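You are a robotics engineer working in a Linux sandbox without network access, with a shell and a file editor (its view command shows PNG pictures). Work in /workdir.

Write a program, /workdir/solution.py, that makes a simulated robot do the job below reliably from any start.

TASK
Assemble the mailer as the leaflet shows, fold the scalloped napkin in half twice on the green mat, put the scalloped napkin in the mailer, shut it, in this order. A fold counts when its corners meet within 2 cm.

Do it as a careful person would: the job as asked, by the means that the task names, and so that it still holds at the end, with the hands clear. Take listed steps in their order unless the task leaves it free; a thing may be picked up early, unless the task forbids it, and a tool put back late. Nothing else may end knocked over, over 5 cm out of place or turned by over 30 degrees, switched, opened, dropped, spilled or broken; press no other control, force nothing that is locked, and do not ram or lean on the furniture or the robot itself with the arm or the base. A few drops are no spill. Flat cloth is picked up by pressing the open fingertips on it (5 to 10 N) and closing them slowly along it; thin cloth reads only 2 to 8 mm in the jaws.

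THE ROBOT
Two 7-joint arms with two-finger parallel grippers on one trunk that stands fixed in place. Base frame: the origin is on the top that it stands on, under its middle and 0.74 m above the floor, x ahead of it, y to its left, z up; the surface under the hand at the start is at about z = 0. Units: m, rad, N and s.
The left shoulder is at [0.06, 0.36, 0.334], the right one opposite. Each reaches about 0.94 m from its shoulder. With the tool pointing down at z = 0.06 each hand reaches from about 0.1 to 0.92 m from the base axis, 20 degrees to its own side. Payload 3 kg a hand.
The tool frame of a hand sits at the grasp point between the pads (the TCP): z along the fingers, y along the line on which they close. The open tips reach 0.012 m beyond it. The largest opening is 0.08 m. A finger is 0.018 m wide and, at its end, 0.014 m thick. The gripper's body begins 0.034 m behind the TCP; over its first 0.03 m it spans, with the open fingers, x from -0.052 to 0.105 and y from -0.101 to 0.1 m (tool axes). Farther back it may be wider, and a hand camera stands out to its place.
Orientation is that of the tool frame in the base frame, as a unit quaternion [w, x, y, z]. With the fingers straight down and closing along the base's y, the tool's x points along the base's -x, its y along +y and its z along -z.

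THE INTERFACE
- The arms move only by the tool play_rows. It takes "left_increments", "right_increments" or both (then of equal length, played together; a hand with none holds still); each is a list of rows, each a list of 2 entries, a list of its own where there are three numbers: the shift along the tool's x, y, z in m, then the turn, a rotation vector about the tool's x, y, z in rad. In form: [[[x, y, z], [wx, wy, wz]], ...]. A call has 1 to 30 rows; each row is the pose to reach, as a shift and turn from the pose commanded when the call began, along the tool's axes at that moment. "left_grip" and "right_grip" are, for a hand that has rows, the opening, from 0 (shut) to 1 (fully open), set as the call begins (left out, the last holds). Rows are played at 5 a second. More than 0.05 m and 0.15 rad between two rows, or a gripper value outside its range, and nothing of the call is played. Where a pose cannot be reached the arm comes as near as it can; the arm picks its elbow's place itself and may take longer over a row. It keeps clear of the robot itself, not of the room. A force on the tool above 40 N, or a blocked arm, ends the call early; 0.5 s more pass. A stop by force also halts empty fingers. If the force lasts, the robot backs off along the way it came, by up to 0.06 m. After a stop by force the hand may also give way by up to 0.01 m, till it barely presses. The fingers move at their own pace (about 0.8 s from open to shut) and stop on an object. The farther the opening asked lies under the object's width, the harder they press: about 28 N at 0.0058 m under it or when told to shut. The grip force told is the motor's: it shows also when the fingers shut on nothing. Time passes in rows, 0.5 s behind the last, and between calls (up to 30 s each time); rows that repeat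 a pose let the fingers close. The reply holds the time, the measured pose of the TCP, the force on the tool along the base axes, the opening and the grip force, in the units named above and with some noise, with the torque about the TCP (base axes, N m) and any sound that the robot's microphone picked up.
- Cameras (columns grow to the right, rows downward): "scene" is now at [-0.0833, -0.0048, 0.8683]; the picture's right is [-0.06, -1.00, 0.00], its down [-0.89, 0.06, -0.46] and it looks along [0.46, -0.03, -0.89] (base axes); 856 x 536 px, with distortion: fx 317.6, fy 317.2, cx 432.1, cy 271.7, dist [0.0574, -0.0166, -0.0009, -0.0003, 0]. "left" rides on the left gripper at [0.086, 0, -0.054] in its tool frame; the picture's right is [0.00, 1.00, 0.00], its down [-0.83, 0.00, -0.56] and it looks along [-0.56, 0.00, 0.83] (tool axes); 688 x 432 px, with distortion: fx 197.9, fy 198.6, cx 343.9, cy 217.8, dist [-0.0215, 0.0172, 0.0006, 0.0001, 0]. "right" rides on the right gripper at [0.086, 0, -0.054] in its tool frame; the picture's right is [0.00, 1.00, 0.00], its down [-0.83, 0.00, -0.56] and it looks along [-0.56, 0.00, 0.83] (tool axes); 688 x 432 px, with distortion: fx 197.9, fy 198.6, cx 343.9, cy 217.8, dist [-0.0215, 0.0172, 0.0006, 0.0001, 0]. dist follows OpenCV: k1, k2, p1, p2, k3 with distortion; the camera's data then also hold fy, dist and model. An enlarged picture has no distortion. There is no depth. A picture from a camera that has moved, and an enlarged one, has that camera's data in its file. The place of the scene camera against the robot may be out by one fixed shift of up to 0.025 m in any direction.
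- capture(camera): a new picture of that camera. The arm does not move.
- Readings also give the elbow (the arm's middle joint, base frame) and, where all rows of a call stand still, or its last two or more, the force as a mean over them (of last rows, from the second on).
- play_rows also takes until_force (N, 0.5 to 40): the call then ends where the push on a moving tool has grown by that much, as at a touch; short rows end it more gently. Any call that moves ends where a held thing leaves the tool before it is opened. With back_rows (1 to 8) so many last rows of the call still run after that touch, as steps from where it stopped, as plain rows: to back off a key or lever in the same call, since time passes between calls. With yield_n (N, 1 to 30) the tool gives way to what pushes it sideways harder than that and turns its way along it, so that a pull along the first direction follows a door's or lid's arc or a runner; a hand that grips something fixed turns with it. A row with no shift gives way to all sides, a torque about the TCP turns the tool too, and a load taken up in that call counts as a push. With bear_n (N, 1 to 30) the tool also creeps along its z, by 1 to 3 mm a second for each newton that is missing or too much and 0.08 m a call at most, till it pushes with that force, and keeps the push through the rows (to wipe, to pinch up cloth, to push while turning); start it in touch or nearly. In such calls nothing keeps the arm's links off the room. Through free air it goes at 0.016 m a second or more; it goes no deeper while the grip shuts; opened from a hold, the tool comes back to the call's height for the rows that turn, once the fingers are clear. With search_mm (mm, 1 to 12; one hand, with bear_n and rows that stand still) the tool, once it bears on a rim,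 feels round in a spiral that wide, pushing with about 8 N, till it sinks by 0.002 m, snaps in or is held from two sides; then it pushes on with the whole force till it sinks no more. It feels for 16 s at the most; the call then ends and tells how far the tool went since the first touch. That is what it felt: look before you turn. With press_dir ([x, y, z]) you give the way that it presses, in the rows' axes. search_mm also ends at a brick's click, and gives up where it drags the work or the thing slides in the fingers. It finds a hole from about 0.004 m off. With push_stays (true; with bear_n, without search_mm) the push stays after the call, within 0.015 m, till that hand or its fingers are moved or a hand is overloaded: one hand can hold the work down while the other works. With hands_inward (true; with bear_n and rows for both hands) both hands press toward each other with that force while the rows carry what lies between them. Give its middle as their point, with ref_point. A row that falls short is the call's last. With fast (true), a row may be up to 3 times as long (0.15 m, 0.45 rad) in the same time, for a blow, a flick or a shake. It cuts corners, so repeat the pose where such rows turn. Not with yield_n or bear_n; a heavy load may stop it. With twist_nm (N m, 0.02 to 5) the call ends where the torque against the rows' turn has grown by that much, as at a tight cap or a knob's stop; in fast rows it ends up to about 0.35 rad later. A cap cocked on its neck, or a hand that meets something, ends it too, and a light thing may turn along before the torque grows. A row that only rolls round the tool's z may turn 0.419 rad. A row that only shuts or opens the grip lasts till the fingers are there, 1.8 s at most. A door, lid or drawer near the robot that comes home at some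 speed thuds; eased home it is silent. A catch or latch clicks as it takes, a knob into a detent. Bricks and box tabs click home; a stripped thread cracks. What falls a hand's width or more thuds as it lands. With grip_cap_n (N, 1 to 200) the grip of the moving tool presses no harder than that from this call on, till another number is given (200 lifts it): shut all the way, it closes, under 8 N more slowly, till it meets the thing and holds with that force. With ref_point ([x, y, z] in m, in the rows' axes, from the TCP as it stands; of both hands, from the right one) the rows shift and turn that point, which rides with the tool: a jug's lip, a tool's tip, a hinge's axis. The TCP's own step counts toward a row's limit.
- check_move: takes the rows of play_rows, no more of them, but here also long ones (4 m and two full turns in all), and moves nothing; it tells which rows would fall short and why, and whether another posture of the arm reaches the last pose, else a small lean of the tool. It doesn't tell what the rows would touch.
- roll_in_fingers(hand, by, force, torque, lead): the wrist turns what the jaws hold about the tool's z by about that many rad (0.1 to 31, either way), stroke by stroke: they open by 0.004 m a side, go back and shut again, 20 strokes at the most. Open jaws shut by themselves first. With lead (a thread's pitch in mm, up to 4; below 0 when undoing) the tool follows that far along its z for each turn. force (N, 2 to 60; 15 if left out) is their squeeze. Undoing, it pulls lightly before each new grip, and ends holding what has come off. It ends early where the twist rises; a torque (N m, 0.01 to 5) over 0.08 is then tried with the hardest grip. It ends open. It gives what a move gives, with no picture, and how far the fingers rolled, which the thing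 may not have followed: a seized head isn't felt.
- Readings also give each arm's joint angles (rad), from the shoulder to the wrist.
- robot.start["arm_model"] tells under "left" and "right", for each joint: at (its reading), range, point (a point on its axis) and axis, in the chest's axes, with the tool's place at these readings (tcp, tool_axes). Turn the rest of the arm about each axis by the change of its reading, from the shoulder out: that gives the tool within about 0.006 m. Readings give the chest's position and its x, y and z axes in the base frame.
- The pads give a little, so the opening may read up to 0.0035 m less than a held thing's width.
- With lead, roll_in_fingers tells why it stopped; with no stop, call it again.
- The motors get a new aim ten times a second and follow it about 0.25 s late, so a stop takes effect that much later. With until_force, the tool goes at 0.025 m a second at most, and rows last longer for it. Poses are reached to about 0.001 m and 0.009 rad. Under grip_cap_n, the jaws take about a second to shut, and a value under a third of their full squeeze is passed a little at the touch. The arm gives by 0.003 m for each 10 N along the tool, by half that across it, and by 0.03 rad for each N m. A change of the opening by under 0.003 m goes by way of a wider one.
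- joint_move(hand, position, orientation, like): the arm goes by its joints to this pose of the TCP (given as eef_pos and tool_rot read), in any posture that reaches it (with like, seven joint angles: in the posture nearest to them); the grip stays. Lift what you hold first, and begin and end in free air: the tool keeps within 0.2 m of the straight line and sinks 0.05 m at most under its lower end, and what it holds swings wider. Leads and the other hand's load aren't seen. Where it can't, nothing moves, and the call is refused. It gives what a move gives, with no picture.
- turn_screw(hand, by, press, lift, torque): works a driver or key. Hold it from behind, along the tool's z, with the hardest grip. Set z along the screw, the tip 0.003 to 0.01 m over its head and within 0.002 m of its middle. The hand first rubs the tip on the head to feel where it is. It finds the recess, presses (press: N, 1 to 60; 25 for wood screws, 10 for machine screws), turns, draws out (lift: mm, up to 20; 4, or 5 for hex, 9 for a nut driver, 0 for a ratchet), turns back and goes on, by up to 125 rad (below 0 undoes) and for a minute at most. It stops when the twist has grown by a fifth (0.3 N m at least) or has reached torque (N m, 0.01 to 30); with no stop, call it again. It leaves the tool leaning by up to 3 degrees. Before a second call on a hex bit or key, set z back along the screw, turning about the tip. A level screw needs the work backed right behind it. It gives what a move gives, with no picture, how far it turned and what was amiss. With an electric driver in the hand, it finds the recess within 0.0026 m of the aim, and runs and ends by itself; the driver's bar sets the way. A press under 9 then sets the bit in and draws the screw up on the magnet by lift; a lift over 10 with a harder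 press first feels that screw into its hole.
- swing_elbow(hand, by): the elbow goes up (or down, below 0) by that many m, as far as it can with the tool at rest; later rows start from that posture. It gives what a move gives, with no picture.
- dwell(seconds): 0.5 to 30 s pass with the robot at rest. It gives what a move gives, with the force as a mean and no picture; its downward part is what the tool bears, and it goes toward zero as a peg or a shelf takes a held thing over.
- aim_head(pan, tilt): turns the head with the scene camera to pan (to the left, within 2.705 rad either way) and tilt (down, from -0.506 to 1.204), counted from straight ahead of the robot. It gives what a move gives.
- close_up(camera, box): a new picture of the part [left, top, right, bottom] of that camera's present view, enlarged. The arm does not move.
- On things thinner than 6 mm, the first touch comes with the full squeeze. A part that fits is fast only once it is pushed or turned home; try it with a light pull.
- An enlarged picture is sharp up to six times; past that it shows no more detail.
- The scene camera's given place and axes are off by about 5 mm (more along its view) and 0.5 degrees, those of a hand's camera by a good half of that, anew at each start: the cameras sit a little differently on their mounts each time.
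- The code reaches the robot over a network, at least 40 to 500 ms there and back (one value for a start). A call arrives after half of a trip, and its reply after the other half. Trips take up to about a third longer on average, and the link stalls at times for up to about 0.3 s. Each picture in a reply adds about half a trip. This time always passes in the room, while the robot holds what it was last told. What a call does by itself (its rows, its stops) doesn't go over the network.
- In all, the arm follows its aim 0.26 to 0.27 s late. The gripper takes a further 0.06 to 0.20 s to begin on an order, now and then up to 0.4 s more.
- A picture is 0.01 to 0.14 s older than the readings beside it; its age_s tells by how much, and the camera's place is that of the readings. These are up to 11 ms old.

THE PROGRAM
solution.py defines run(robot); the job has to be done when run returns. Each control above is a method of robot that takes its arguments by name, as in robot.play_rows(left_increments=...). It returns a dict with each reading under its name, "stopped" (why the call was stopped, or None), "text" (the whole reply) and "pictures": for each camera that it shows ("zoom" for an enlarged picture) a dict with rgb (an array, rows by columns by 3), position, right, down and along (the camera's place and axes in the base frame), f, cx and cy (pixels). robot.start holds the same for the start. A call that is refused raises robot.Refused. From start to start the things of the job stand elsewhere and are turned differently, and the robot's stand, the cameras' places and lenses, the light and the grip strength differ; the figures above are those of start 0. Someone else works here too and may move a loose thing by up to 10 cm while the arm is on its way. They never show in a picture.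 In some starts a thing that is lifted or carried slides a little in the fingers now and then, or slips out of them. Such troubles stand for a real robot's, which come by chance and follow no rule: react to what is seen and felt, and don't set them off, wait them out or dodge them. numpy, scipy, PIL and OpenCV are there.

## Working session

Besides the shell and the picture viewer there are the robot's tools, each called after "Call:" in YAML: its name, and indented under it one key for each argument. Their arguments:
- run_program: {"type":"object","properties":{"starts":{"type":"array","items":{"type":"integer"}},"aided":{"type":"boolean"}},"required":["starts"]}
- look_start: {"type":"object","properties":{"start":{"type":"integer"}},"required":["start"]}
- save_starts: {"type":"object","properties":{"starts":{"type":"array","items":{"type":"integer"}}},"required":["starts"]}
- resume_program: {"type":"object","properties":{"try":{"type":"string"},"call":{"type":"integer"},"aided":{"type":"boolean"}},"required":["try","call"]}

Start 0 reads:
clock: 0.0
left_eef_pos: [0.6535, 0.0786, 0.2496]
left_tool_rot: [0.0, 0.0, 1.0, 0.0]
left_ft_force: [-0.2, -0.1, 0.0]
left_torque: [0.03, -0.03, 0.03]
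left_gripper_width: 0.0803
left_gripper_force: 0.1
left_joint angles: [0.365, 0.407, 0.089, 1.73, -0.042, 1.007, 0.469]
left_elbow: [0.2414, 0.2815, 0.5913]
right_eef_pos: [0.4299, -0.3515, 0.3077]
right_tool_rot: [0.0, 0.0, 1.0, 0.0]
right_ft_force: [-0.1, 0.7, -0.3]
right_torque: [0.0, 0.01, -0.01]
right_gripper_width: 0.0799
right_gripper_force: 0.1
right_joint angles: [0.003, -0.525, 0.017, 2.656, 0.01, 1.011, 0.014]
right_elbow: [-0.0258, -0.36, 0.6485]
chest position: [0.0001, 0.0, 0.3339]
chest axes: [[1.0, 0.0004, 0.0], [-0.0004, 1.0, 0.0], [0.0, 0.0, 1.0]]
head pan, tilt: [-0.063, 1.093]
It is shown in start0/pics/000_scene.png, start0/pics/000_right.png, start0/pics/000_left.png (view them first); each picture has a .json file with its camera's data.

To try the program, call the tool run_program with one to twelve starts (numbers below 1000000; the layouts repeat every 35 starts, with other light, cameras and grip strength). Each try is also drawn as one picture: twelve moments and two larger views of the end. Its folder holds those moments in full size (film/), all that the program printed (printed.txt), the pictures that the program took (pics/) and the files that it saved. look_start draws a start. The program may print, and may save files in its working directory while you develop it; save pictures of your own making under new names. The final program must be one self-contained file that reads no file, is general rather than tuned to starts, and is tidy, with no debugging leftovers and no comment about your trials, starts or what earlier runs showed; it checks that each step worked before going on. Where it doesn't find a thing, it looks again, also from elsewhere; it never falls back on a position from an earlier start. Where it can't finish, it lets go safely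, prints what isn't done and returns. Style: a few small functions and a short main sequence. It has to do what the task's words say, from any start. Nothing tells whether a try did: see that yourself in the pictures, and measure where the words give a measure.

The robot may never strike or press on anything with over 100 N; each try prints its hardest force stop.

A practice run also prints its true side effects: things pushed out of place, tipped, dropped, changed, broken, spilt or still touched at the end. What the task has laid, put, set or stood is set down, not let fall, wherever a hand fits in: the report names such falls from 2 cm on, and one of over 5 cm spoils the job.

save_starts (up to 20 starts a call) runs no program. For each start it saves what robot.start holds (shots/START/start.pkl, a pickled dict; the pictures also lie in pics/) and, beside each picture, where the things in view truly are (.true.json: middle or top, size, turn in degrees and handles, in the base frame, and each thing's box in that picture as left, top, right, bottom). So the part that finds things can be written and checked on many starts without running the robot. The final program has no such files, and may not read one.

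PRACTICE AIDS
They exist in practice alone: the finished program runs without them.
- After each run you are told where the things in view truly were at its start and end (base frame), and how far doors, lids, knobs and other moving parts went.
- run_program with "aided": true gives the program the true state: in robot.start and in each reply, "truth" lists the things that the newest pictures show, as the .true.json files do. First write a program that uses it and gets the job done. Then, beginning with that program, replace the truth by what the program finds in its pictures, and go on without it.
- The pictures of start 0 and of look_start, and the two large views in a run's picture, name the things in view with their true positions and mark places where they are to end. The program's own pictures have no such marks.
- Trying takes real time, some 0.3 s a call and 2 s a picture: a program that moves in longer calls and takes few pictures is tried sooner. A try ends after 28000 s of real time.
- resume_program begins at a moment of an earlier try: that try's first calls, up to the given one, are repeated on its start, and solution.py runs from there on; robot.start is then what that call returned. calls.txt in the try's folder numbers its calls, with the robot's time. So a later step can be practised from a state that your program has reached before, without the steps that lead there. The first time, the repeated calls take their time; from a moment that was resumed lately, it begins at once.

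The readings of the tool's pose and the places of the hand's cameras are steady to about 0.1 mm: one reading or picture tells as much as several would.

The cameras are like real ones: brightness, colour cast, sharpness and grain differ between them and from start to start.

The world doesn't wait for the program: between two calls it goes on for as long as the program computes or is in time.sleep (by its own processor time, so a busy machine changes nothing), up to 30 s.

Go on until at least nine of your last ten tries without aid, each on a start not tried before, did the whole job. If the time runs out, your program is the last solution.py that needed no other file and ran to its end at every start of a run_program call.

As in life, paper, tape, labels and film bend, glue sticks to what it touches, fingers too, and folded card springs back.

```bash
cd /workdir; ls -laR . | head -60; cat start0/pics/*.json; nproc; free -g; python3 -V; pip list 2>/dev/null | head -80
```

```text
.:
total 16
drwxr-xr-x  4 agent agent 4096 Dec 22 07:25 .
drwxr-xr-x 22 root  root  4096 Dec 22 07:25 ..
drwxr-xr-x  2 agent agent 4096 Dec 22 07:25 pics
drwxr-xr-x  3 agent agent 4096 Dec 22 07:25 start0

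./pics:
total 8
drwxr-xr-x 2 agent agent 4096 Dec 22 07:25 .
drwxr-xr-x 4 agent agent 4096 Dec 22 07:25 ..

./start0:
total 12
drwxr-xr-x 3 agent agent 4096 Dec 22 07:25 .
drwxr-xr-x 4 agent agent 4096 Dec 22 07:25 ..
drwxr-xr-x 2 agent agent 4096 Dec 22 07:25 pics

./start0/pics:
total 1244
drwxr-xr-x 2 agent agent   4096 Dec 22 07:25 .
drwxr-xr-x 3 agent agent   4096 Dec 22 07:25 ..
-rw-r--r-- 1 agent agent    273 Jan  1  1970 000_left.json
-rw-r--r-- 1 agent agent 333063 Jan  1  1970 000_left.png
-rw-r--r-- 1 agent agent    274 Jan  1  1970 000_right.json
-rw-r--r-- 1 agent agent 360453 Jan  1  1970 000_right.png
-rw-r--r-- 1 agent agent    280 Jan  1  1970 000_scene.json
-rw-r--r-- 1 agent agent 552106 Jan  1  1970 000_scene.png
{"position": [0.5668, 0.0769, 0.3038], "right": [-0.0018, 1.0, 0.0003], "down": [0.8268, 0.0013, 0.5626], "along": [0.5626, 0.0012, -0.8268], "f": 197.9, "cx": 343.9, "cy": 217.8, "fy": 198.6, "dist": [-0.0215, 0.0172, 0.0006, 0.0001, 0], "model": "radial", "age_s": 0.038}{"position": [0.3444, -0.3505, 0.3621], "right": [-0.0021, 1.0, 0.0004], "down": [0.8266, 0.0014, 0.5628], "along": [0.5628, 0.0015, -0.8266], "f": 197.9, "cx": 343.9, "cy": 217.8, "fy": 198.6, "dist": [-0.0215, 0.0172, 0.0006, 0.0001, 0], "model": "radial", "age_s": 0.019}{"position": [-0.0833, -0.0048, 0.8683], "right": [-0.0628, -0.998, 0.0], "down": [-0.8858, 0.0557, -0.4607], "along": [0.4598, -0.0289, -0.8875], "f": 317.6, "cx": 432.1, "cy": 271.7, "fy": 317.2, "dist": [0.0574, -0.0166, -0.0009, -0.0003, 0], "model": "radial", "age_s": 0.037}2
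               total        used        free      shared  buff/cache   available
Mem:               3           0           3           0           0           3
Swap:              0           0           0
Python 3.13.15
```

View /workdir/start0/pics/000_scene.png

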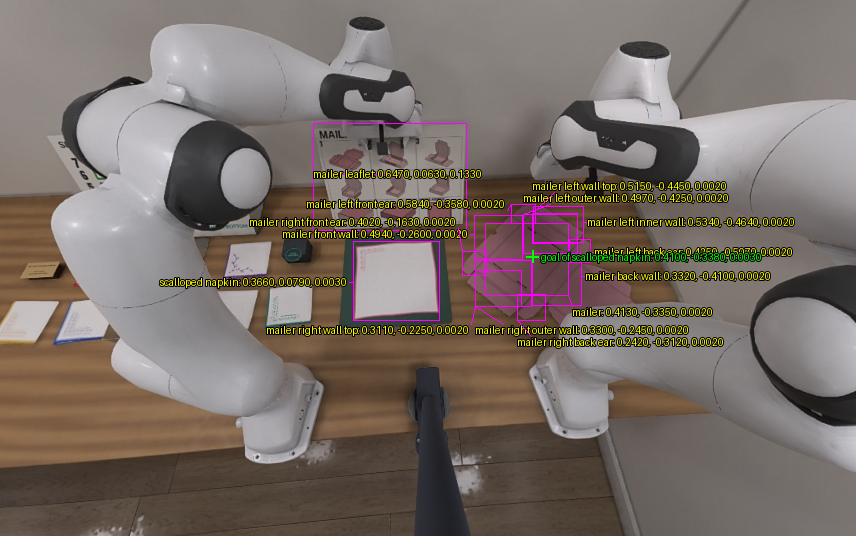

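View /workdir/start0/pics/000_right.png

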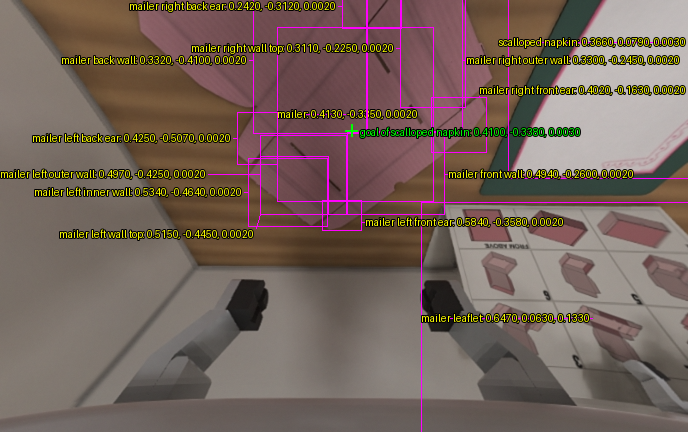

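View /workdir/start0/pics/000_left.png

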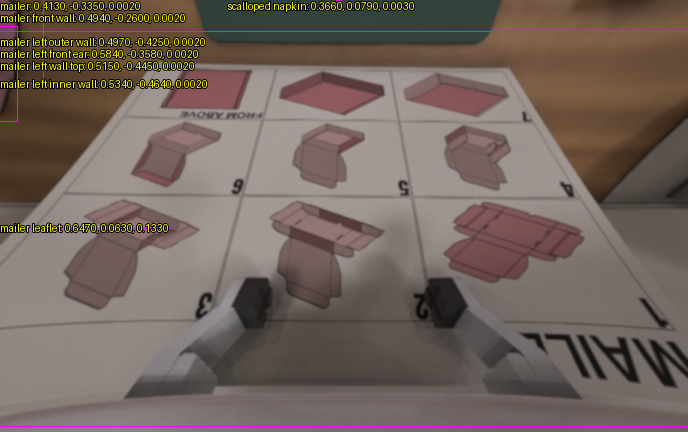

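Call:
save_starts:
  starts: [0,1,2,3,4,5,6,7,8,9,10,11,12,13,14,15,16,17,18,19]

```text
shots/0: start.pkl, pics/000_scene.true.json, pics/000_right.true.json, pics/000_left.true.json
shots/1: start.pkl, pics/000_scene.true.json, pics/000_right.true.json, pics/000_left.true.json
shots/2: start.pkl, pics/000_scene.true.json, pics/000_right.true.json, pics/000_left.true.json
shots/3: start.pkl, pics/000_scene.true.json, pics/000_right.true.json, pics/000_left.true.json
shots/4: start.pkl, pics/000_scene.true.json, pics/000_right.true.json, pics/000_left.true.json
shots/5: start.pkl, pics/000_scene.true.json, pics/000_right.true.json, pics/000_left.true.json
shots/6: start.pkl, pics/000_scene.true.json, pics/000_right.true.json, pics/000_left.true.json
shots/7: start.pkl, pics/000_scene.true.json, pics/000_right.true.json, pics/000_left.true.json
shots/8: start.pkl, pics/000_scene.true.json, pics/000_right.true.json, pics/000_left.true.json
shots/9: start.pkl, pics/000_scene.true.json, pics/000_right.true.json, pics/000_left.true.json
shots/10: start.pkl, pics/000_scene.true.json, pics/000_right.true.json, pics/000_left.true.json
shots/11: start.pkl, pics/000_scene.true.json, pics/000_right.true.json, pics/000_left.true.json
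shots/12: start.pkl, pics/000_scene.true.json, pics/000_right.true.json, pics/000_left.true.json
shots/13: start.pkl, pics/000_scene.true.json, pics/000_right.true.json, pics/000_left.true.json
shots/14: start.pkl, pics/000_scene.true.json, pics/000_right.true.json, pics/000_left.true.json
shots/15: start.pkl, pics/000_scene.true.json, pics/000_right.true.json, pics/000_left.true.json
shots/16: start.pkl, pics/000_scene.true.json, pics/000_right.true.json, pics/000_left.true.json
shots/17: start.pkl, pics/000_scene.true.json, pics/000_right.true.json, pics/000_left.true.json
shots/18: start.pkl, pics/000_scene.true.json, pics/000_right.true.json, pics/000_left.true.json
shots/19: start.pkl, pics/000_scene.true.json, pics/000_right.true.json, pics/000_left.true.json
```

```bash
cd /workdir; ls -R shots | head -30; cat shots/0/pics/*scene.true.json; python3 -c "
import numpy, scipy, cv2, PIL; print(numpy.__version__, scipy.__version__, cv2.__version__, PIL.__version__)
import pickle; d=pickle.load(open('shots/0/start.pkl','rb'))
for k,v in d.items():
    if k!='pictures': print(k, v)
"; python3 -c "import matplotlib"; python3 -c "import mujoco"; which gcc
```

```text
shots:
0
1
10
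11
12
13
14
15
16
17
18
19
2
3
4
5
6
7
8
9

shots/0:
pics
start.pkl

shots/0/pics:
000_left.json
000_left.png
000_left.true.json
{"time_s": 0.0, "things": [{"name": "mailer", "centre": [0.413, -0.335, 0.002], "size": [0.196, 0.173, 0.003], "yaw": 133.0, "tilt": 0, "foot_top_z": [0.0, 0.003], "box": [485, 223, 568, 295]}, {"name": "scalloped napkin", "centre": [0.366, 0.079, 0.003], "corners": [[0.237, 0.201, 0.004], [0.243, -0.044, 0.004], [0.49, -0.039, 0.004], [0.484, 0.205, 0.004]], "top_z": 0.004, "own_corners": [[0.237, 0.201, 0.004], [0.243, -0.044, 0.004], [0.49, -0.039, 0.004], [0.484, 0.205, 0.004]], "lies_open": 1.0, "box": [353, 241, 439, 320]}, {"name": "green mat", "top": [0.37, 0.08, 0.003], "size": [0.316, 0.316], "yaw": -90.0}, {"name": "mailer inside", "top": [0.41, -0.338, 0.003], "size": [0.152, 0.146], "yaw": 133.0}, {"name": "mailer leaflet", "centre": [0.647, 0.063, 0.133], "size": [0.42, 0.193, 0.265], "yaw": -90.0, "tilt": 0, "foot_top_z": [0.0, 0.265], "box": [313, 123, 466, 230]}, {"name": "mailer left outer wall", "centre": [0.497, -0.425, 0.002], "moves": "turns", "axis": [-0.73, -0.68, 0.0], "pivot": [0.48, -0.407, 0.002], "now": 0.0, "shut_open": [90.0, 0.0], "box": [523, 214, 577, 253]}, {"name": "mailer front wall", "centre": [0.494, -0.26, 0.002], "moves": "turns", "axis": [0.68, -0.73, 0.0], "pivot": [0.476, -0.276, 0.002], "now": 0.0, "shut_open": [90.0, 0.0], "box": [474, 215, 522, 259]}, {"name": "mailer back wall", "centre": [0.332, -0.41, 0.002], "moves": "turns", "axis": [-0.68, 0.73, 0.0], "pivot": [0.35, -0.394, 0.002], "now": -0.0, "shut_open": [90.0, 0.0], "box": [532, 253, 581, 305]}, {"name": "mailer left wall top", "centre": [0.515, -0.445, 0.002], "moves": "turns", "axis": [-0.73, -0.68, 0.0], "pivot": [0.513, -0.442, 0.002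], "now": 0.0, "shut_open": [90.0, 0.0], "box": [532, 213, 577, 243]}, {"name": "mailer right outer wall", "centre": [0.33, -0.245, 0.002], "moves": "turns", "axis": [0.73, 0.68, 0.0], "pivot": [0.346, -0.263, 0.002], "now": 0.0, "shut_open": [90.0, 0.0], "box": [475, 260, 531, 306]}, {"name": "mailer left inner wall", "centre": [0.534, -0.464, 0.002], "handles": [[0.544, -0.476, 0.002]], "moves": "turns", "axis": [-0.73, -0.68, 0.0], "pivot": [0.518, -0.447, 0.002], "now": 0.0, "shut_open": [90.0, 0.0], "box": [533, 206, 583, 242]}, {"name": "mailer left front ear", "centre": [0.584, -0.358, 0.002], "handles": [[0.606, -0.387, 0.002]], "moves": "turns", "axis": [-0.73, -0.68, 0.0], "pivot": [0.559, -0.328, 0.002], "now": -0.0, "shut_open": [90.0, 0.0], "box": [511, 204, 535, 223]}, {"name": "mailer left back ear", "centre": [0.425, -0.507, 0.002], "handles": [[0.452, -0.531, 0.002]], "moves": "turns", "axis": [-0.73, -0.68, 0.0], "pivot": [0.397, -0.48, 0.002], "now": 0.0, "shut_open": [90.0, 0.0], "box": [569, 239, 590, 262]}, {"name": "mailer right wall top", "centre": [0.311, -0.225, 0.002], "moves": "turns", "axis": [0.73, 0.68, 0.0], "pivot": [0.313, -0.228, 0.002], "now": 0.0, "shut_open": [90.0, 0.0], "box": [475, 270, 521, 306]}, {"name": "mailer right front ear", "centre": [0.402, -0.163, 0.002], "handles": [[0.375, -0.139, 0.002]], "moves": "turns", "axis": [0.73, 0.68, 0.0], "pivot": [0.43, -0.19, 0.002], "now": -0.0, "shut_open": [90.0, 0.0], "box": [462, 251, 486, 275]}, {"name": "mailer right back ear", "centre": [0.242, -0.312, 0.002], "handles": [[0.221, -0.283, 0.002]], "moves": "turns", "axis": [0.73, 0.68, 0.0], "pivot": [0.267, -0.341, 0.002], "now": 0.0, "shut_open": [90.0, 0.0], "box": [517, 294, 545, 320]}]}2.3.5 1.16.1 4.12.0 12.3.0
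stopped None
text clock: 0.0
left_eef_pos: [0.6535, 0.0786, 0.2496]
left_tool_rot: [0.0, 0.0, 1.0, 0.0]
left_ft_force: [-0.2, -0.1, 0.0]
left_torque: [0.03, -0.03, 0.03]
left_gripper_width: 0.0803
left_gripper_force: 0.1
left_joint angles: [0.365, 0.407, 0.089, 1.73, -0.042, 1.007, 0.469]
left_elbow: [0.2414, 0.2815, 0.5913]
right_eef_pos: [0.4299, -0.3515, 0.3077]
right_tool_rot: [0.0, 0.0, 1.0, 0.0]
right_ft_force: [-0.1, 0.7, -0.3]
right_torque: [0.0, 0.01, -0.01]
right_gripper_width: 0.0799
right_gripper_force: 0.1
right_joint angles: [0.003, -0.525, 0.017, 2.656, 0.01, 1.011, 0.014]
right_elbow: [-0.0258, -0.36, 0.6485]
chest position: [0.0001, 0.0, 0.3339]
chest axes: [[1.0, 0.0004, 0.0], [-0.0004, 1.0, 0.0], [0.0, 0.0, 1.0]]
head pan, tilt: [-0.063, 1.093]
clock 0.0
left_eef_pos [0.6535, 0.0786, 0.2496]
left_tool_rot [0.0, 0.0, 1.0, 0.0]
left_ft_force [-0.2, -0.1, 0.0]
left_torque [0.03, -0.03, 0.03]
left_gripper_width 0.0803
left_gripper_force 0.1
left_joint angles [0.365, 0.407, 0.089, 1.73, -0.042, 1.007, 0.469]
left_elbow [0.2414, 0.2815, 0.5913]
right_eef_pos [0.4299, -0.3515, 0.3077]
right_tool_rot [0.0, 0.0, 1.0, 0.0]
right_ft_force [-0.1, 0.7, -0.3]
right_torque [0.0, 0.01, -0.01]
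right_gripper_width 0.0799
right_gripper_force 0.1
right_joint angles [0.003, -0.525, 0.017, 2.656, 0.01, 1.011, 0.014]
right_elbow [-0.0258, -0.36, 0.6485]
chest position [0.0001, 0.0, 0.3339]
chest axes [[1.0, 0.0004, 0.0], [-0.0004, 1.0, 0.0], [0.0, 0.0, 1.0]]
head pan, tilt [-0.063, 1.093]
arm_model {'left': {'at': [0.36495, 0.40614, 0.08884, 1.72962, -0.04136, 1.00758, 0.46914], 'range': [[-2.86234, 2.86234], [-1.72788, 1.72788], [-2.86234, 2.86234], [0.10472, 3.03687], [-2.86234, 2.86234], [-0.57596, 3.12414], [-3.64774, 2.07694]], 'point': [[0.06, 0.36, 0.0], [0.06, 0.36, 0.0], [0.1766, 0.3155, 0.2903], [0.2445, 0.2817, 0.2579], [0.575, 0.1182, 0.1226], [0.575, 0.1182, 0.1226], [0.6535, 0.0784, 0.0156]], 'axis': [[0.0, 0.0, -1.0], [0.3569, 0.9342, 0.0], [-0.369, 0.141, -0.9187], [0.4316, 0.9014, -0.0351], [-0.7544, 0.382, 0.5338], [0.4517, 0.8922, -0.0001], [-0.0001, 0.0001, 1.0]], 'slides': [False, False, False, False, False, False, False], 'tcp': [0.6535, 0.0784, -0.0844], 'tool_axes': [[-1.0, -0.0004, -0.0001], [-0.0004, 1.0, -0.0001], [0.0001, -0.0001, -1.0]]}, 'right': {'at': [0.00401, -0.52587, 0.01798, 2.65622, 0.01065, 1.01142, 0.01344], 'range': [[-2.86234, 2.86234], [-1.72788, 1.72788], [-2.86234, 2.86234], [0.10472, 3.03687], [-2.86234, 2.86234], [-0.57596, 3.12414], [-3.64774, 2.07694]], 'point': [[0.06, -0.36, 0.0], [0.06, -0.36, 0.0], [-0.0986, -0.3606, 0.2734], [-0.0273, -0.3589, 0.3148], [0.3419, -0.3529, 0.1808], [0.3419, -0.3529, 0.1808], [0.4299, -0.3516, 0.0738]], 'axis': [[0.0, 0.0, 1.0], [-0.0041, 1.0, 0.0], [-0.5019, -0.002, 0.8649], [-0.0196, 0.9998, -0.009], [0.8474, 0.0118, -0.5308], [-0.0139, 0.9999, 0.0], [-0.0001, 0.0, -1.0]], 'slides': [False, False, False, False, False, False, False], 'tcp': [0.4299, -0.3516, -0.0262], 'tool_axes': [[-1.0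, -0.0004, 0.0001], [-0.0004, 1.0, 0.0], [-0.0001, 0.0, -1.0]]}}Traceback (most recent call last):
  File "<string>", line 1, in <module>
    import matplotlib
ModuleNotFoundError: No module named 'matplotlib'
which: no gcc in (/usr/local/sbin:/usr/local/bin:/usr/sbin:/usr/bin:/sbin:/bin)
```

Call:
save_starts:
  starts: [20,21,22,23,24,25,26,27,28,29,30,31,32,33,34]

```text
shots/20: start.pkl, pics/000_scene.true.json, pics/000_right.true.json, pics/000_left.true.json
shots/21: start.pkl, pics/000_scene.true.json, pics/000_right.true.json, pics/000_left.true.json
shots/22: start.pkl, pics/000_scene.true.json, pics/000_right.true.json, pics/000_left.true.json
shots/23: start.pkl, pics/000_scene.true.json, pics/000_right.true.json, pics/000_left.true.json
shots/24: start.pkl, pics/000_scene.true.json, pics/000_right.true.json, pics/000_left.true.json
shots/25: start.pkl, pics/000_scene.true.json, pics/000_right.true.json, pics/000_left.true.json
shots/26: start.pkl, pics/000_scene.true.json, pics/000_right.true.json, pics/000_left.true.json
shots/27: start.pkl, pics/000_scene.true.json, pics/000_right.true.json, pics/000_left.true.json
shots/28: start.pkl, pics/000_scene.true.json, pics/000_right.true.json, pics/000_left.true.json
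shots/29: start.pkl, pics/000_scene.true.json, pics/000_right.true.json, pics/000_left.true.json
shots/30: start.pkl, pics/000_scene.true.json, pics/000_right.true.json, pics/000_left.true.json
shots/31: start.pkl, pics/000_scene.true.json, pics/000_right.true.json, pics/000_left.true.json
shots/32: start.pkl, pics/000_scene.true.json, pics/000_right.true.json, pics/000_left.true.json
shots/33: start.pkl, pics/000_scene.true.json, pics/000_right.true.json, pics/000_left.true.json
shots/34: start.pkl, pics/000_scene.true.json, pics/000_right.true.json, pics/000_left.true.json
```

```bash
cd /workdir; cat > /tmp/summ.py <<'E'
import json,glob,pickle
for s in range(35):
    th={}
    for f in glob.glob(f'shots/{s}/pics/*.true.json'):
        for t in json.load(open(f))['things']: th[t['name']]=t
    d=pickle.load(open(f'shots/{s}/start.pkl','rb'))
    m=th.get('mailer',{}); n=th.get('scalloped napkin',{}); g=th.get('green mat',{}); l=th.get('mailer leaflet',{}); i=th.get('mailer inside',{})
    print(s,'M',m.get('centre'),m.get('size'),m.get('yaw'),'in',i.get('size'),'| N',n.get('corners'),'| G',g.get('top'),g.get('size'),g.get('yaw'),'| L',l.get('centre'),l.get('yaw'), [k for k in th if not k.startswith('mailer') and k not in('scalloped napkin','green mat')], d['chest position'], d['left_eef_pos'], d['right_eef_pos'])
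E
python3 /tmp/summ.py
python3 - <<'E'
from PIL import Image
for k in range(3):
    W=Image.new('RGB',(3*640,4*400))
    for i in range(12):
        s=k*12+i
        if s>34: break
        W.paste(Image.open(f'/workdir/shots/{s}/pics/000_scene.png').resize((640,400)),((i%3)*640,(i//3)*400))
    W.save(f'/tmp/sheet{k}.png')
E
```

```text
0 M [0.413, -0.335, 0.002] [0.196, 0.173, 0.003] 133.0 in [0.152, 0.146] | N [[0.237, 0.201, 0.004], [0.243, -0.044, 0.004], [0.49, -0.039, 0.004], [0.484, 0.205, 0.004]] | G [0.37, 0.08, 0.003] [0.316, 0.316] -90.0 | L [0.647, 0.063, 0.133] -90.0 [] [0.0001, 0.0, 0.3339] [0.6535, 0.0786, 0.2496] [0.4299, -0.3515, 0.3077]
1 M [0.314, -0.428, 0.002] [0.196, 0.173, 0.003] 114.0 in [0.152, 0.146] | N [[0.238, 0.151, 0.004], [0.244, -0.094, 0.004], [0.49, -0.089, 0.004], [0.484, 0.155, 0.004]] | G [0.37, 0.03, 0.003] [0.316, 0.316] -90.0 | L [0.628, 0.073, 0.133] -91.0 [] [-0.0, -0.0001, 0.334] [0.5547, -0.076, 0.2705] [0.3574, -0.3947, 0.3379]
2 M [0.329, -0.228, 0.002] [0.196, 0.173, 0.003] 70.0 in [0.152, 0.146] | N [[0.238, 0.3, 0.004], [0.243, 0.056, 0.004], [0.49, 0.06, 0.004], [0.484, 0.305, 0.004]] | G [0.37, 0.18, 0.003] [0.316, 0.316] -90.0 | L [0.628, 0.223, 0.133] -88.0 ['round seal', 'seal block'] [-0.0002, -0.0001, 0.334] [0.5737, 0.2488, 0.2543] [0.4511, -0.2836, 0.2517]
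3 M [0.299, -0.195, 0.002] [0.196, 0.173, 0.003] 82.0 in [0.152, 0.146] | N [[0.238, 0.3, 0.004], [0.243, 0.056, 0.004], [0.49, 0.06, 0.004], [0.484, 0.305, 0.004]] | G [0.37, 0.18, 0.003] [0.316, 0.316] -90.0 | L [0.642, 0.195, 0.133] -91.0 ['round seal', 'seal block'] [0.0001, -0.0001, 0.3338] [0.5148, 0.2534, 0.2814] [0.4816, -0.265, 0.2705]
4 M [0.274, -0.28, 0.002] [0.196, 0.173, 0.003] -156.0 in [0.152, 0.146] | N [[0.187, 0.251, 0.004], [0.193, 0.006, 0.004], [0.44, 0.011, 0.004], [0.434, 0.255, 0.004]] | G [0.32, 0.13, 0.003] [0.316, 0.316] -90.0 | L [0.594, 0.118, 0.133] -89.0 [] [0.0001, 0.0002, 0.3341] [0.5554, 0.0707, 0.2773] [0.5407, -0.3745, 0.2906]
5 M [0.286, -0.244, 0.002] [0.196, 0.173, 0.003] -179.0 in [0.152, 0.146] | N [[0.238, 0.25, 0.004], [0.243, 0.006, 0.004], [0.49, 0.01, 0.004], [0.484, 0.255, 0.004]] | G [0.37, 0.13, 0.003] [0.316, 0.316] -90.0 | L [0.64, 0.131, 0.133] -88.0 ['round seal', 'seal block'] [0.0, -0.0001, 0.3341] [0.6335, 0.2033, 0.3137] [0.5603, -0.3946, 0.2863]
6 M [0.263, -0.292, 0.002] [0.196, 0.173, 0.003] 84.0 in [0.152, 0.146] | N [[0.188, 0.2, 0.004], [0.193, -0.044, 0.004], [0.44, -0.04, 0.004], [0.434, 0.205, 0.004]] | G [0.32, 0.08, 0.003] [0.316, 0.316] -90.0 | L [0.599, 0.01, 0.133] -90.0 [] [0.0001, 0.0, 0.334] [0.4852, 0.0076, 0.2982] [0.4382, -0.3451, 0.3241]
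7 M [0.352, -0.278, 0.002] [0.196, 0.173, 0.003] 118.0 in [0.152, 0.146] | N [[0.187, 0.251, 0.004], [0.193, 0.006, 0.004], [0.44, 0.011, 0.004], [0.434, 0.255, 0.004]] | G [0.32, 0.13, 0.003] [0.316, 0.316] -90.0 | L [0.582, 0.169, 0.133] -87.0 ['round seal', 'seal block'] [-0.0001, 0.0001, 0.3341] [0.5699, 0.1527, 0.2846] [0.4889, -0.349, 0.3047]
8 M [0.394, -0.209, 0.002] [0.196, 0.173, 0.003] 87.0 in [0.152, 0.146] | N [[0.237, 0.351, 0.004], [0.243, 0.106, 0.004], [0.49, 0.111, 0.004], [0.484, 0.355, 0.004]] | G [0.37, 0.23, 0.003] [0.316, 0.316] -90.0 | L [0.631, 0.242, 0.133] -88.0 ['round seal'] [0.0, 0.0, 0.3342] [0.6085, 0.3386, 0.2863] [0.5308, -0.2499, 0.2376]
9 M [0.337, -0.364, 0.002] [0.196, 0.173, 0.003] 120.0 in [0.152, 0.146] | N [[0.187, 0.251, 0.004], [0.193, 0.006, 0.004], [0.44, 0.011, 0.004], [0.434, 0.255, 0.004]] | G [0.32, 0.13, 0.003] [0.316, 0.316] -90.0 | L [0.588, 0.126, 0.133] -91.0 [] [-0.0001, 0.0001, 0.3338] [0.6017, 0.0385, 0.2912] [0.4502, -0.4986, 0.3071]
10 M [0.39, -0.248, 0.002] [0.196, 0.173, 0.003] 137.0 in [0.152, 0.146] | N [[0.237, 0.301, 0.004], [0.243, 0.056, 0.004], [0.49, 0.061, 0.004], [0.484, 0.305, 0.004]] | G [0.37, 0.18, 0.003] [0.316, 0.316] -90.0 | L [0.634, 0.227, 0.133] -87.0 ['seal block', 'round seal'] [-0.0, -0.0, 0.3342] [0.631, 0.2303, 0.2348] [0.4787, -0.2907, 0.2752]
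11 M [0.263, -0.27, 0.002] [0.196, 0.173, 0.003] 79.0 in [0.152, 0.146] | N [[0.187, 0.251, 0.004], [0.193, 0.006, 0.004], [0.44, 0.011, 0.004], [0.434, 0.255, 0.004]] | G [0.32, 0.13, 0.003] [0.316, 0.316] -90.0 | L [0.58, 0.117, 0.133] -91.0 [] [-0.0, -0.0, 0.3339] [0.5543, 0.0794, 0.3207] [0.4653, -0.3506, 0.2865]
12 M [0.408, -0.252, 0.002] [0.196, 0.173, 0.003] 174.0 in [0.152, 0.146] | N [[0.237, 0.301, 0.004], [0.243, 0.056, 0.004], [0.49, 0.061, 0.004], [0.484, 0.305, 0.004]] | G [0.37, 0.18, 0.003] [0.316, 0.316] -90.0 | L [0.639, 0.206, 0.133] -88.0 [] [0.0, -0.0001, 0.334] [0.5646, 0.193, 0.337] [0.4432, -0.2659, 0.3377]
13 M [0.354, -0.239, 0.002] [0.196, 0.173, 0.003] -139.0 in [0.152, 0.146] | N [[0.187, 0.251, 0.004], [0.193, 0.006, 0.004], [0.44, 0.011, 0.004], [0.434, 0.255, 0.004]] | G [0.32, 0.13, 0.003] [0.316, 0.316] -90.0 | L [0.584, 0.174, 0.133] -89.0 [] [-0.0, -0.0001, 0.334] [0.6174, 0.1405, 0.3251] [0.5184, -0.3382, 0.2485]
14 M [0.297, -0.25, 0.002] [0.196, 0.173, 0.003] -110.0 in [0.152, 0.146] | N [[0.238, 0.3, 0.004], [0.243, 0.056, 0.004], [0.49, 0.06, 0.004], [0.484, 0.305, 0.004]] | G [0.37, 0.18, 0.003] [0.316, 0.316] -90.0 | L [0.642, 0.253, 0.133] -90.0 ['round seal', 'seal block'] [0.0001, 0.0, 0.3342] [0.4994, 0.1739, 0.3316] [0.6043, -0.2645, 0.32]
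15 M [0.433, -0.352, 0.002] [0.196, 0.173, 0.003] -127.0 in [0.152, 0.146] | N [[0.237, 0.201, 0.004], [0.243, -0.044, 0.004], [0.49, -0.039, 0.004], [0.484, 0.205, 0.004]] | G [0.37, 0.08, 0.003] [0.316, 0.316] -90.0 | L [0.641, 0.109, 0.133] -89.0 [] [0.0001, -0.0, 0.3339] [0.6, 0.0503, 0.2929] [0.4176, -0.4503, 0.3327]
16 M [0.404, -0.269, 0.002] [0.196, 0.173, 0.003] 135.0 in [0.152, 0.146] | N [[0.238, 0.3, 0.004], [0.243, 0.056, 0.004], [0.49, 0.06, 0.004], [0.484, 0.305, 0.004]] | G [0.37, 0.18, 0.003] [0.316, 0.316] -90.0 | L [0.631, 0.196, 0.133] -87.0 ['round seal'] [0.0, -0.0002, 0.3341] [0.6256, 0.2055, 0.3027] [0.5897, -0.2834, 0.2668]
17 M [0.338, -0.25, 0.002] [0.196, 0.173, 0.003] 145.0 in [0.152, 0.146] | N [[0.187, 0.251, 0.004], [0.193, 0.006, 0.004], [0.44, 0.011, 0.004], [0.434, 0.255, 0.004]] | G [0.32, 0.13, 0.003] [0.316, 0.316] -90.0 | L [0.583, 0.179, 0.133] -86.0 [] [-0.0001, 0.0001, 0.334] [0.6094, 0.0946, 0.3377] [0.5775, -0.3359, 0.2565]
18 M [0.341, -0.288, 0.002] [0.196, 0.173, 0.003] 156.0 in [0.152, 0.146] | N [[0.237, 0.301, 0.004], [0.243, 0.056, 0.004], [0.49, 0.061, 0.004], [0.484, 0.305, 0.004]] | G [0.37, 0.18, 0.003] [0.316, 0.316] -90.0 | L [0.627, 0.199, 0.133] -89.0 [] [-0.0002, 0.0, 0.334] [0.5534, 0.0853, 0.3202] [0.5478, -0.3827, 0.2469]
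19 M [0.257, -0.321, 0.002] [0.196, 0.173, 0.003] -127.0 in [0.152, 0.146] | N [[0.237, 0.201, 0.004], [0.243, -0.044, 0.004], [0.49, -0.039, 0.004], [0.484, 0.205, 0.004]] | G [0.37, 0.08, 0.003] [0.316, 0.316] -90.0 | L [0.643, 0.11, 0.133] -90.0 [] [0.0001, -0.0001, 0.3341] [0.5956, -0.0412, 0.311] [0.5159, -0.4303, 0.2333]
20 M [0.293, -0.359, 0.002] [0.196, 0.173, 0.003] -87.0 in [0.152, 0.146] | N [[0.188, 0.151, 0.004], [0.194, -0.094, 0.004], [0.44, -0.089, 0.004], [0.434, 0.155, 0.004]] | G [0.32, 0.03, 0.003] [0.316, 0.316] -90.0 | L [0.595, 0.052, 0.133] -90.0 [] [-0.0001, 0.0001, 0.334] [0.5199, -0.0542, 0.3418] [0.4466, -0.4808, 0.3424]
21 M [0.24, -0.337, 0.002] [0.196, 0.173, 0.003] 161.0 in [0.152, 0.146] | N [[0.237, 0.201, 0.004], [0.243, -0.044, 0.004], [0.49, -0.039, 0.004], [0.484, 0.205, 0.004]] | G [0.37, 0.08, 0.003] [0.316, 0.316] -90.0 | L [0.632, 0.108, 0.133] -90.0 [] [-0.0, -0.0, 0.3341] [0.5581, -0.0427, 0.3298] [0.3982, -0.4788, 0.2658]
22 M [0.241, -0.179, 0.002] [0.196, 0.173, 0.003] -144.0 in [0.152, 0.146] | N [[0.237, 0.401, 0.004], [0.243, 0.156, 0.004], [0.49, 0.161, 0.004], [0.484, 0.405, 0.004]] | G [0.37, 0.28, 0.003] [0.316, 0.316] -90.0 | L [0.637, 0.284, 0.133] -89.0 ['round seal', 'seal block'] [0.0, 0.0, 0.334] [0.5247, 0.2751, 0.2471] [0.5971, -0.1768, 0.277]
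23 M [0.255, -0.307, 0.002] [0.196, 0.173, 0.003] -122.0 in [0.152, 0.146] | N [[0.237, 0.301, 0.004], [0.243, 0.056, 0.004], [0.49, 0.061, 0.004], [0.484, 0.305, 0.004]] | G [0.37, 0.18, 0.003] [0.316, 0.316] -90.0 | L [0.634, 0.252, 0.133] -87.0 ['round seal'] [0.0001, 0.0001, 0.3339] [0.5463, 0.1423, 0.2957] [0.5062, -0.3119, 0.3308]
24 M [0.261, -0.328, 0.002] [0.196, 0.173, 0.003] -156.0 in [0.152, 0.146] | N [[0.238, 0.151, 0.004], [0.244, -0.094, 0.004], [0.49, -0.089, 0.004], [0.484, 0.155, 0.004]] | G [0.37, 0.03, 0.003] [0.316, 0.316] -90.0 | L [0.648, 0.084, 0.133] -89.0 [] [-0.0001, -0.0001, 0.3341] [0.5835, 0.0075, 0.3228] [0.4201, -0.4536, 0.243]
25 M [0.304, -0.308, 0.002] [0.196, 0.173, 0.003] -160.0 in [0.152, 0.146] | N [[0.237, 0.201, 0.004], [0.243, -0.044, 0.004], [0.49, -0.039, 0.004], [0.484, 0.205, 0.004]] | G [0.37, 0.08, 0.003] [0.316, 0.316] -90.0 | L [0.641, 0.123, 0.133] -89.0 [] [0.0001, -0.0, 0.3338] [0.5743, 0.0985, 0.2434] [0.4001, -0.361, 0.2368]
26 M [0.448, -0.249, 0.002] [0.196, 0.173, 0.003] 131.0 in [0.152, 0.146] | N [[0.188, 0.25, 0.004], [0.193, 0.006, 0.004], [0.44, 0.01, 0.004], [0.434, 0.255, 0.004]] | G [0.32, 0.13, 0.003] [0.316, 0.316] -90.0 | L [0.593, 0.17, 0.133] -88.0 ['round seal', 'seal block'] [-0.0001, 0.0, 0.3339] [0.5889, 0.1183, 0.2545] [0.5732, -0.3439, 0.332]
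27 M [0.336, -0.11, 0.002] [0.196, 0.173, 0.003] 179.0 in [0.152, 0.146] | N [[0.238, 0.35, 0.004], [0.243, 0.106, 0.004], [0.49, 0.11, 0.004], [0.484, 0.355, 0.004]] | G [0.37, 0.23, 0.003] [0.316, 0.316] -90.0 | L [0.64, 0.265, 0.133] -89.0 ['round seal', 'seal block'] [-0.0, -0.0001, 0.334] [0.5496, 0.4079, 0.3412] [0.6203, -0.1807, 0.2758]
28 M [0.282, -0.3, 0.002] [0.196, 0.173, 0.003] -135.0 in [0.152, 0.146] | N [[0.237, 0.301, 0.004], [0.243, 0.056, 0.004], [0.49, 0.061, 0.004], [0.484, 0.305, 0.004]] | G [0.37, 0.18, 0.003] [0.316, 0.316] -90.0 | L [0.642, 0.234, 0.133] -89.0 [] [0.0001, 0.0002, 0.3341] [0.6097, 0.1444, 0.3419] [0.6032, -0.3479, 0.3266]
29 M [0.335, -0.288, 0.002] [0.196, 0.173, 0.003] 144.0 in [0.152, 0.146] | N [[0.238, 0.25, 0.004], [0.243, 0.006, 0.004], [0.49, 0.01, 0.004], [0.484, 0.255, 0.004]] | G [0.37, 0.13, 0.003] [0.316, 0.316] -90.0 | L [0.629, 0.14, 0.133] -89.0 ['round seal'] [0.0002, -0.0001, 0.3339] [0.5284, 0.0894, 0.3281] [0.551, -0.3611, 0.33]
30 M [0.275, -0.274, 0.002] [0.196, 0.173, 0.003] 94.0 in [0.152, 0.146] | N [[0.237, 0.301, 0.004], [0.243, 0.056, 0.004], [0.49, 0.061, 0.004], [0.484, 0.305, 0.004]] | G [0.37, 0.18, 0.003] [0.316, 0.316] -90.0 | L [0.632, 0.247, 0.133] -86.0 ['round seal', 'seal block'] [0.0001, -0.0001, 0.334] [0.5525, 0.1708, 0.3104] [0.5255, -0.3691, 0.324]
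31 M [0.258, -0.283, 0.002] [0.196, 0.173, 0.003] 161.0 in [0.152, 0.146] | N [[0.237, 0.301, 0.004], [0.243, 0.056, 0.004], [0.49, 0.061, 0.004], [0.484, 0.305, 0.004]] | G [0.37, 0.18, 0.003] [0.316, 0.316] -90.0 | L [0.641, 0.192, 0.133] -92.0 [] [-0.0, -0.0001, 0.3339] [0.6148, 0.1891, 0.339] [0.4515, -0.3111, 0.2684]
32 M [0.267, -0.299, 0.002] [0.196, 0.173, 0.003] -137.0 in [0.152, 0.146] | N [[0.238, 0.3, 0.004], [0.243, 0.056, 0.004], [0.49, 0.06, 0.004], [0.484, 0.305, 0.004]] | G [0.37, 0.18, 0.003] [0.316, 0.316] -90.0 | L [0.637, 0.196, 0.133] -92.0 [] [0.0001, 0.0, 0.3341] [0.6485, 0.1757, 0.2382] [0.4334, -0.2948, 0.2644]
33 M [0.234, -0.224, 0.002] [0.196, 0.173, 0.003] -68.0 in [0.152, 0.146] | N [[0.237, 0.301, 0.004], [0.243, 0.056, 0.004], [0.49, 0.061, 0.004], [0.484, 0.305, 0.004]] | G [0.37, 0.18, 0.003] [0.316, 0.316] -90.0 | L [0.634, 0.182, 0.133] -86.0 ['round seal'] [0.0001, -0.0001, 0.334] [0.5536, 0.2377, 0.3315] [0.5043, -0.288, 0.2341]
34 M [0.459, -0.265, 0.002] [0.196, 0.173, 0.003] 118.0 in [0.152, 0.146] | N [[0.188, 0.25, 0.004], [0.193, 0.006, 0.004], [0.44, 0.01, 0.004], [0.434, 0.255, 0.004]] | G [0.32, 0.13, 0.003] [0.316, 0.316] -90.0 | L [0.583, 0.15, 0.133] -87.0 ['round seal', 'seal block'] [0.0001, 0.0, 0.334] [0.4605, 0.1536, 0.2435] [0.5166, -0.4066, 0.2661]
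```

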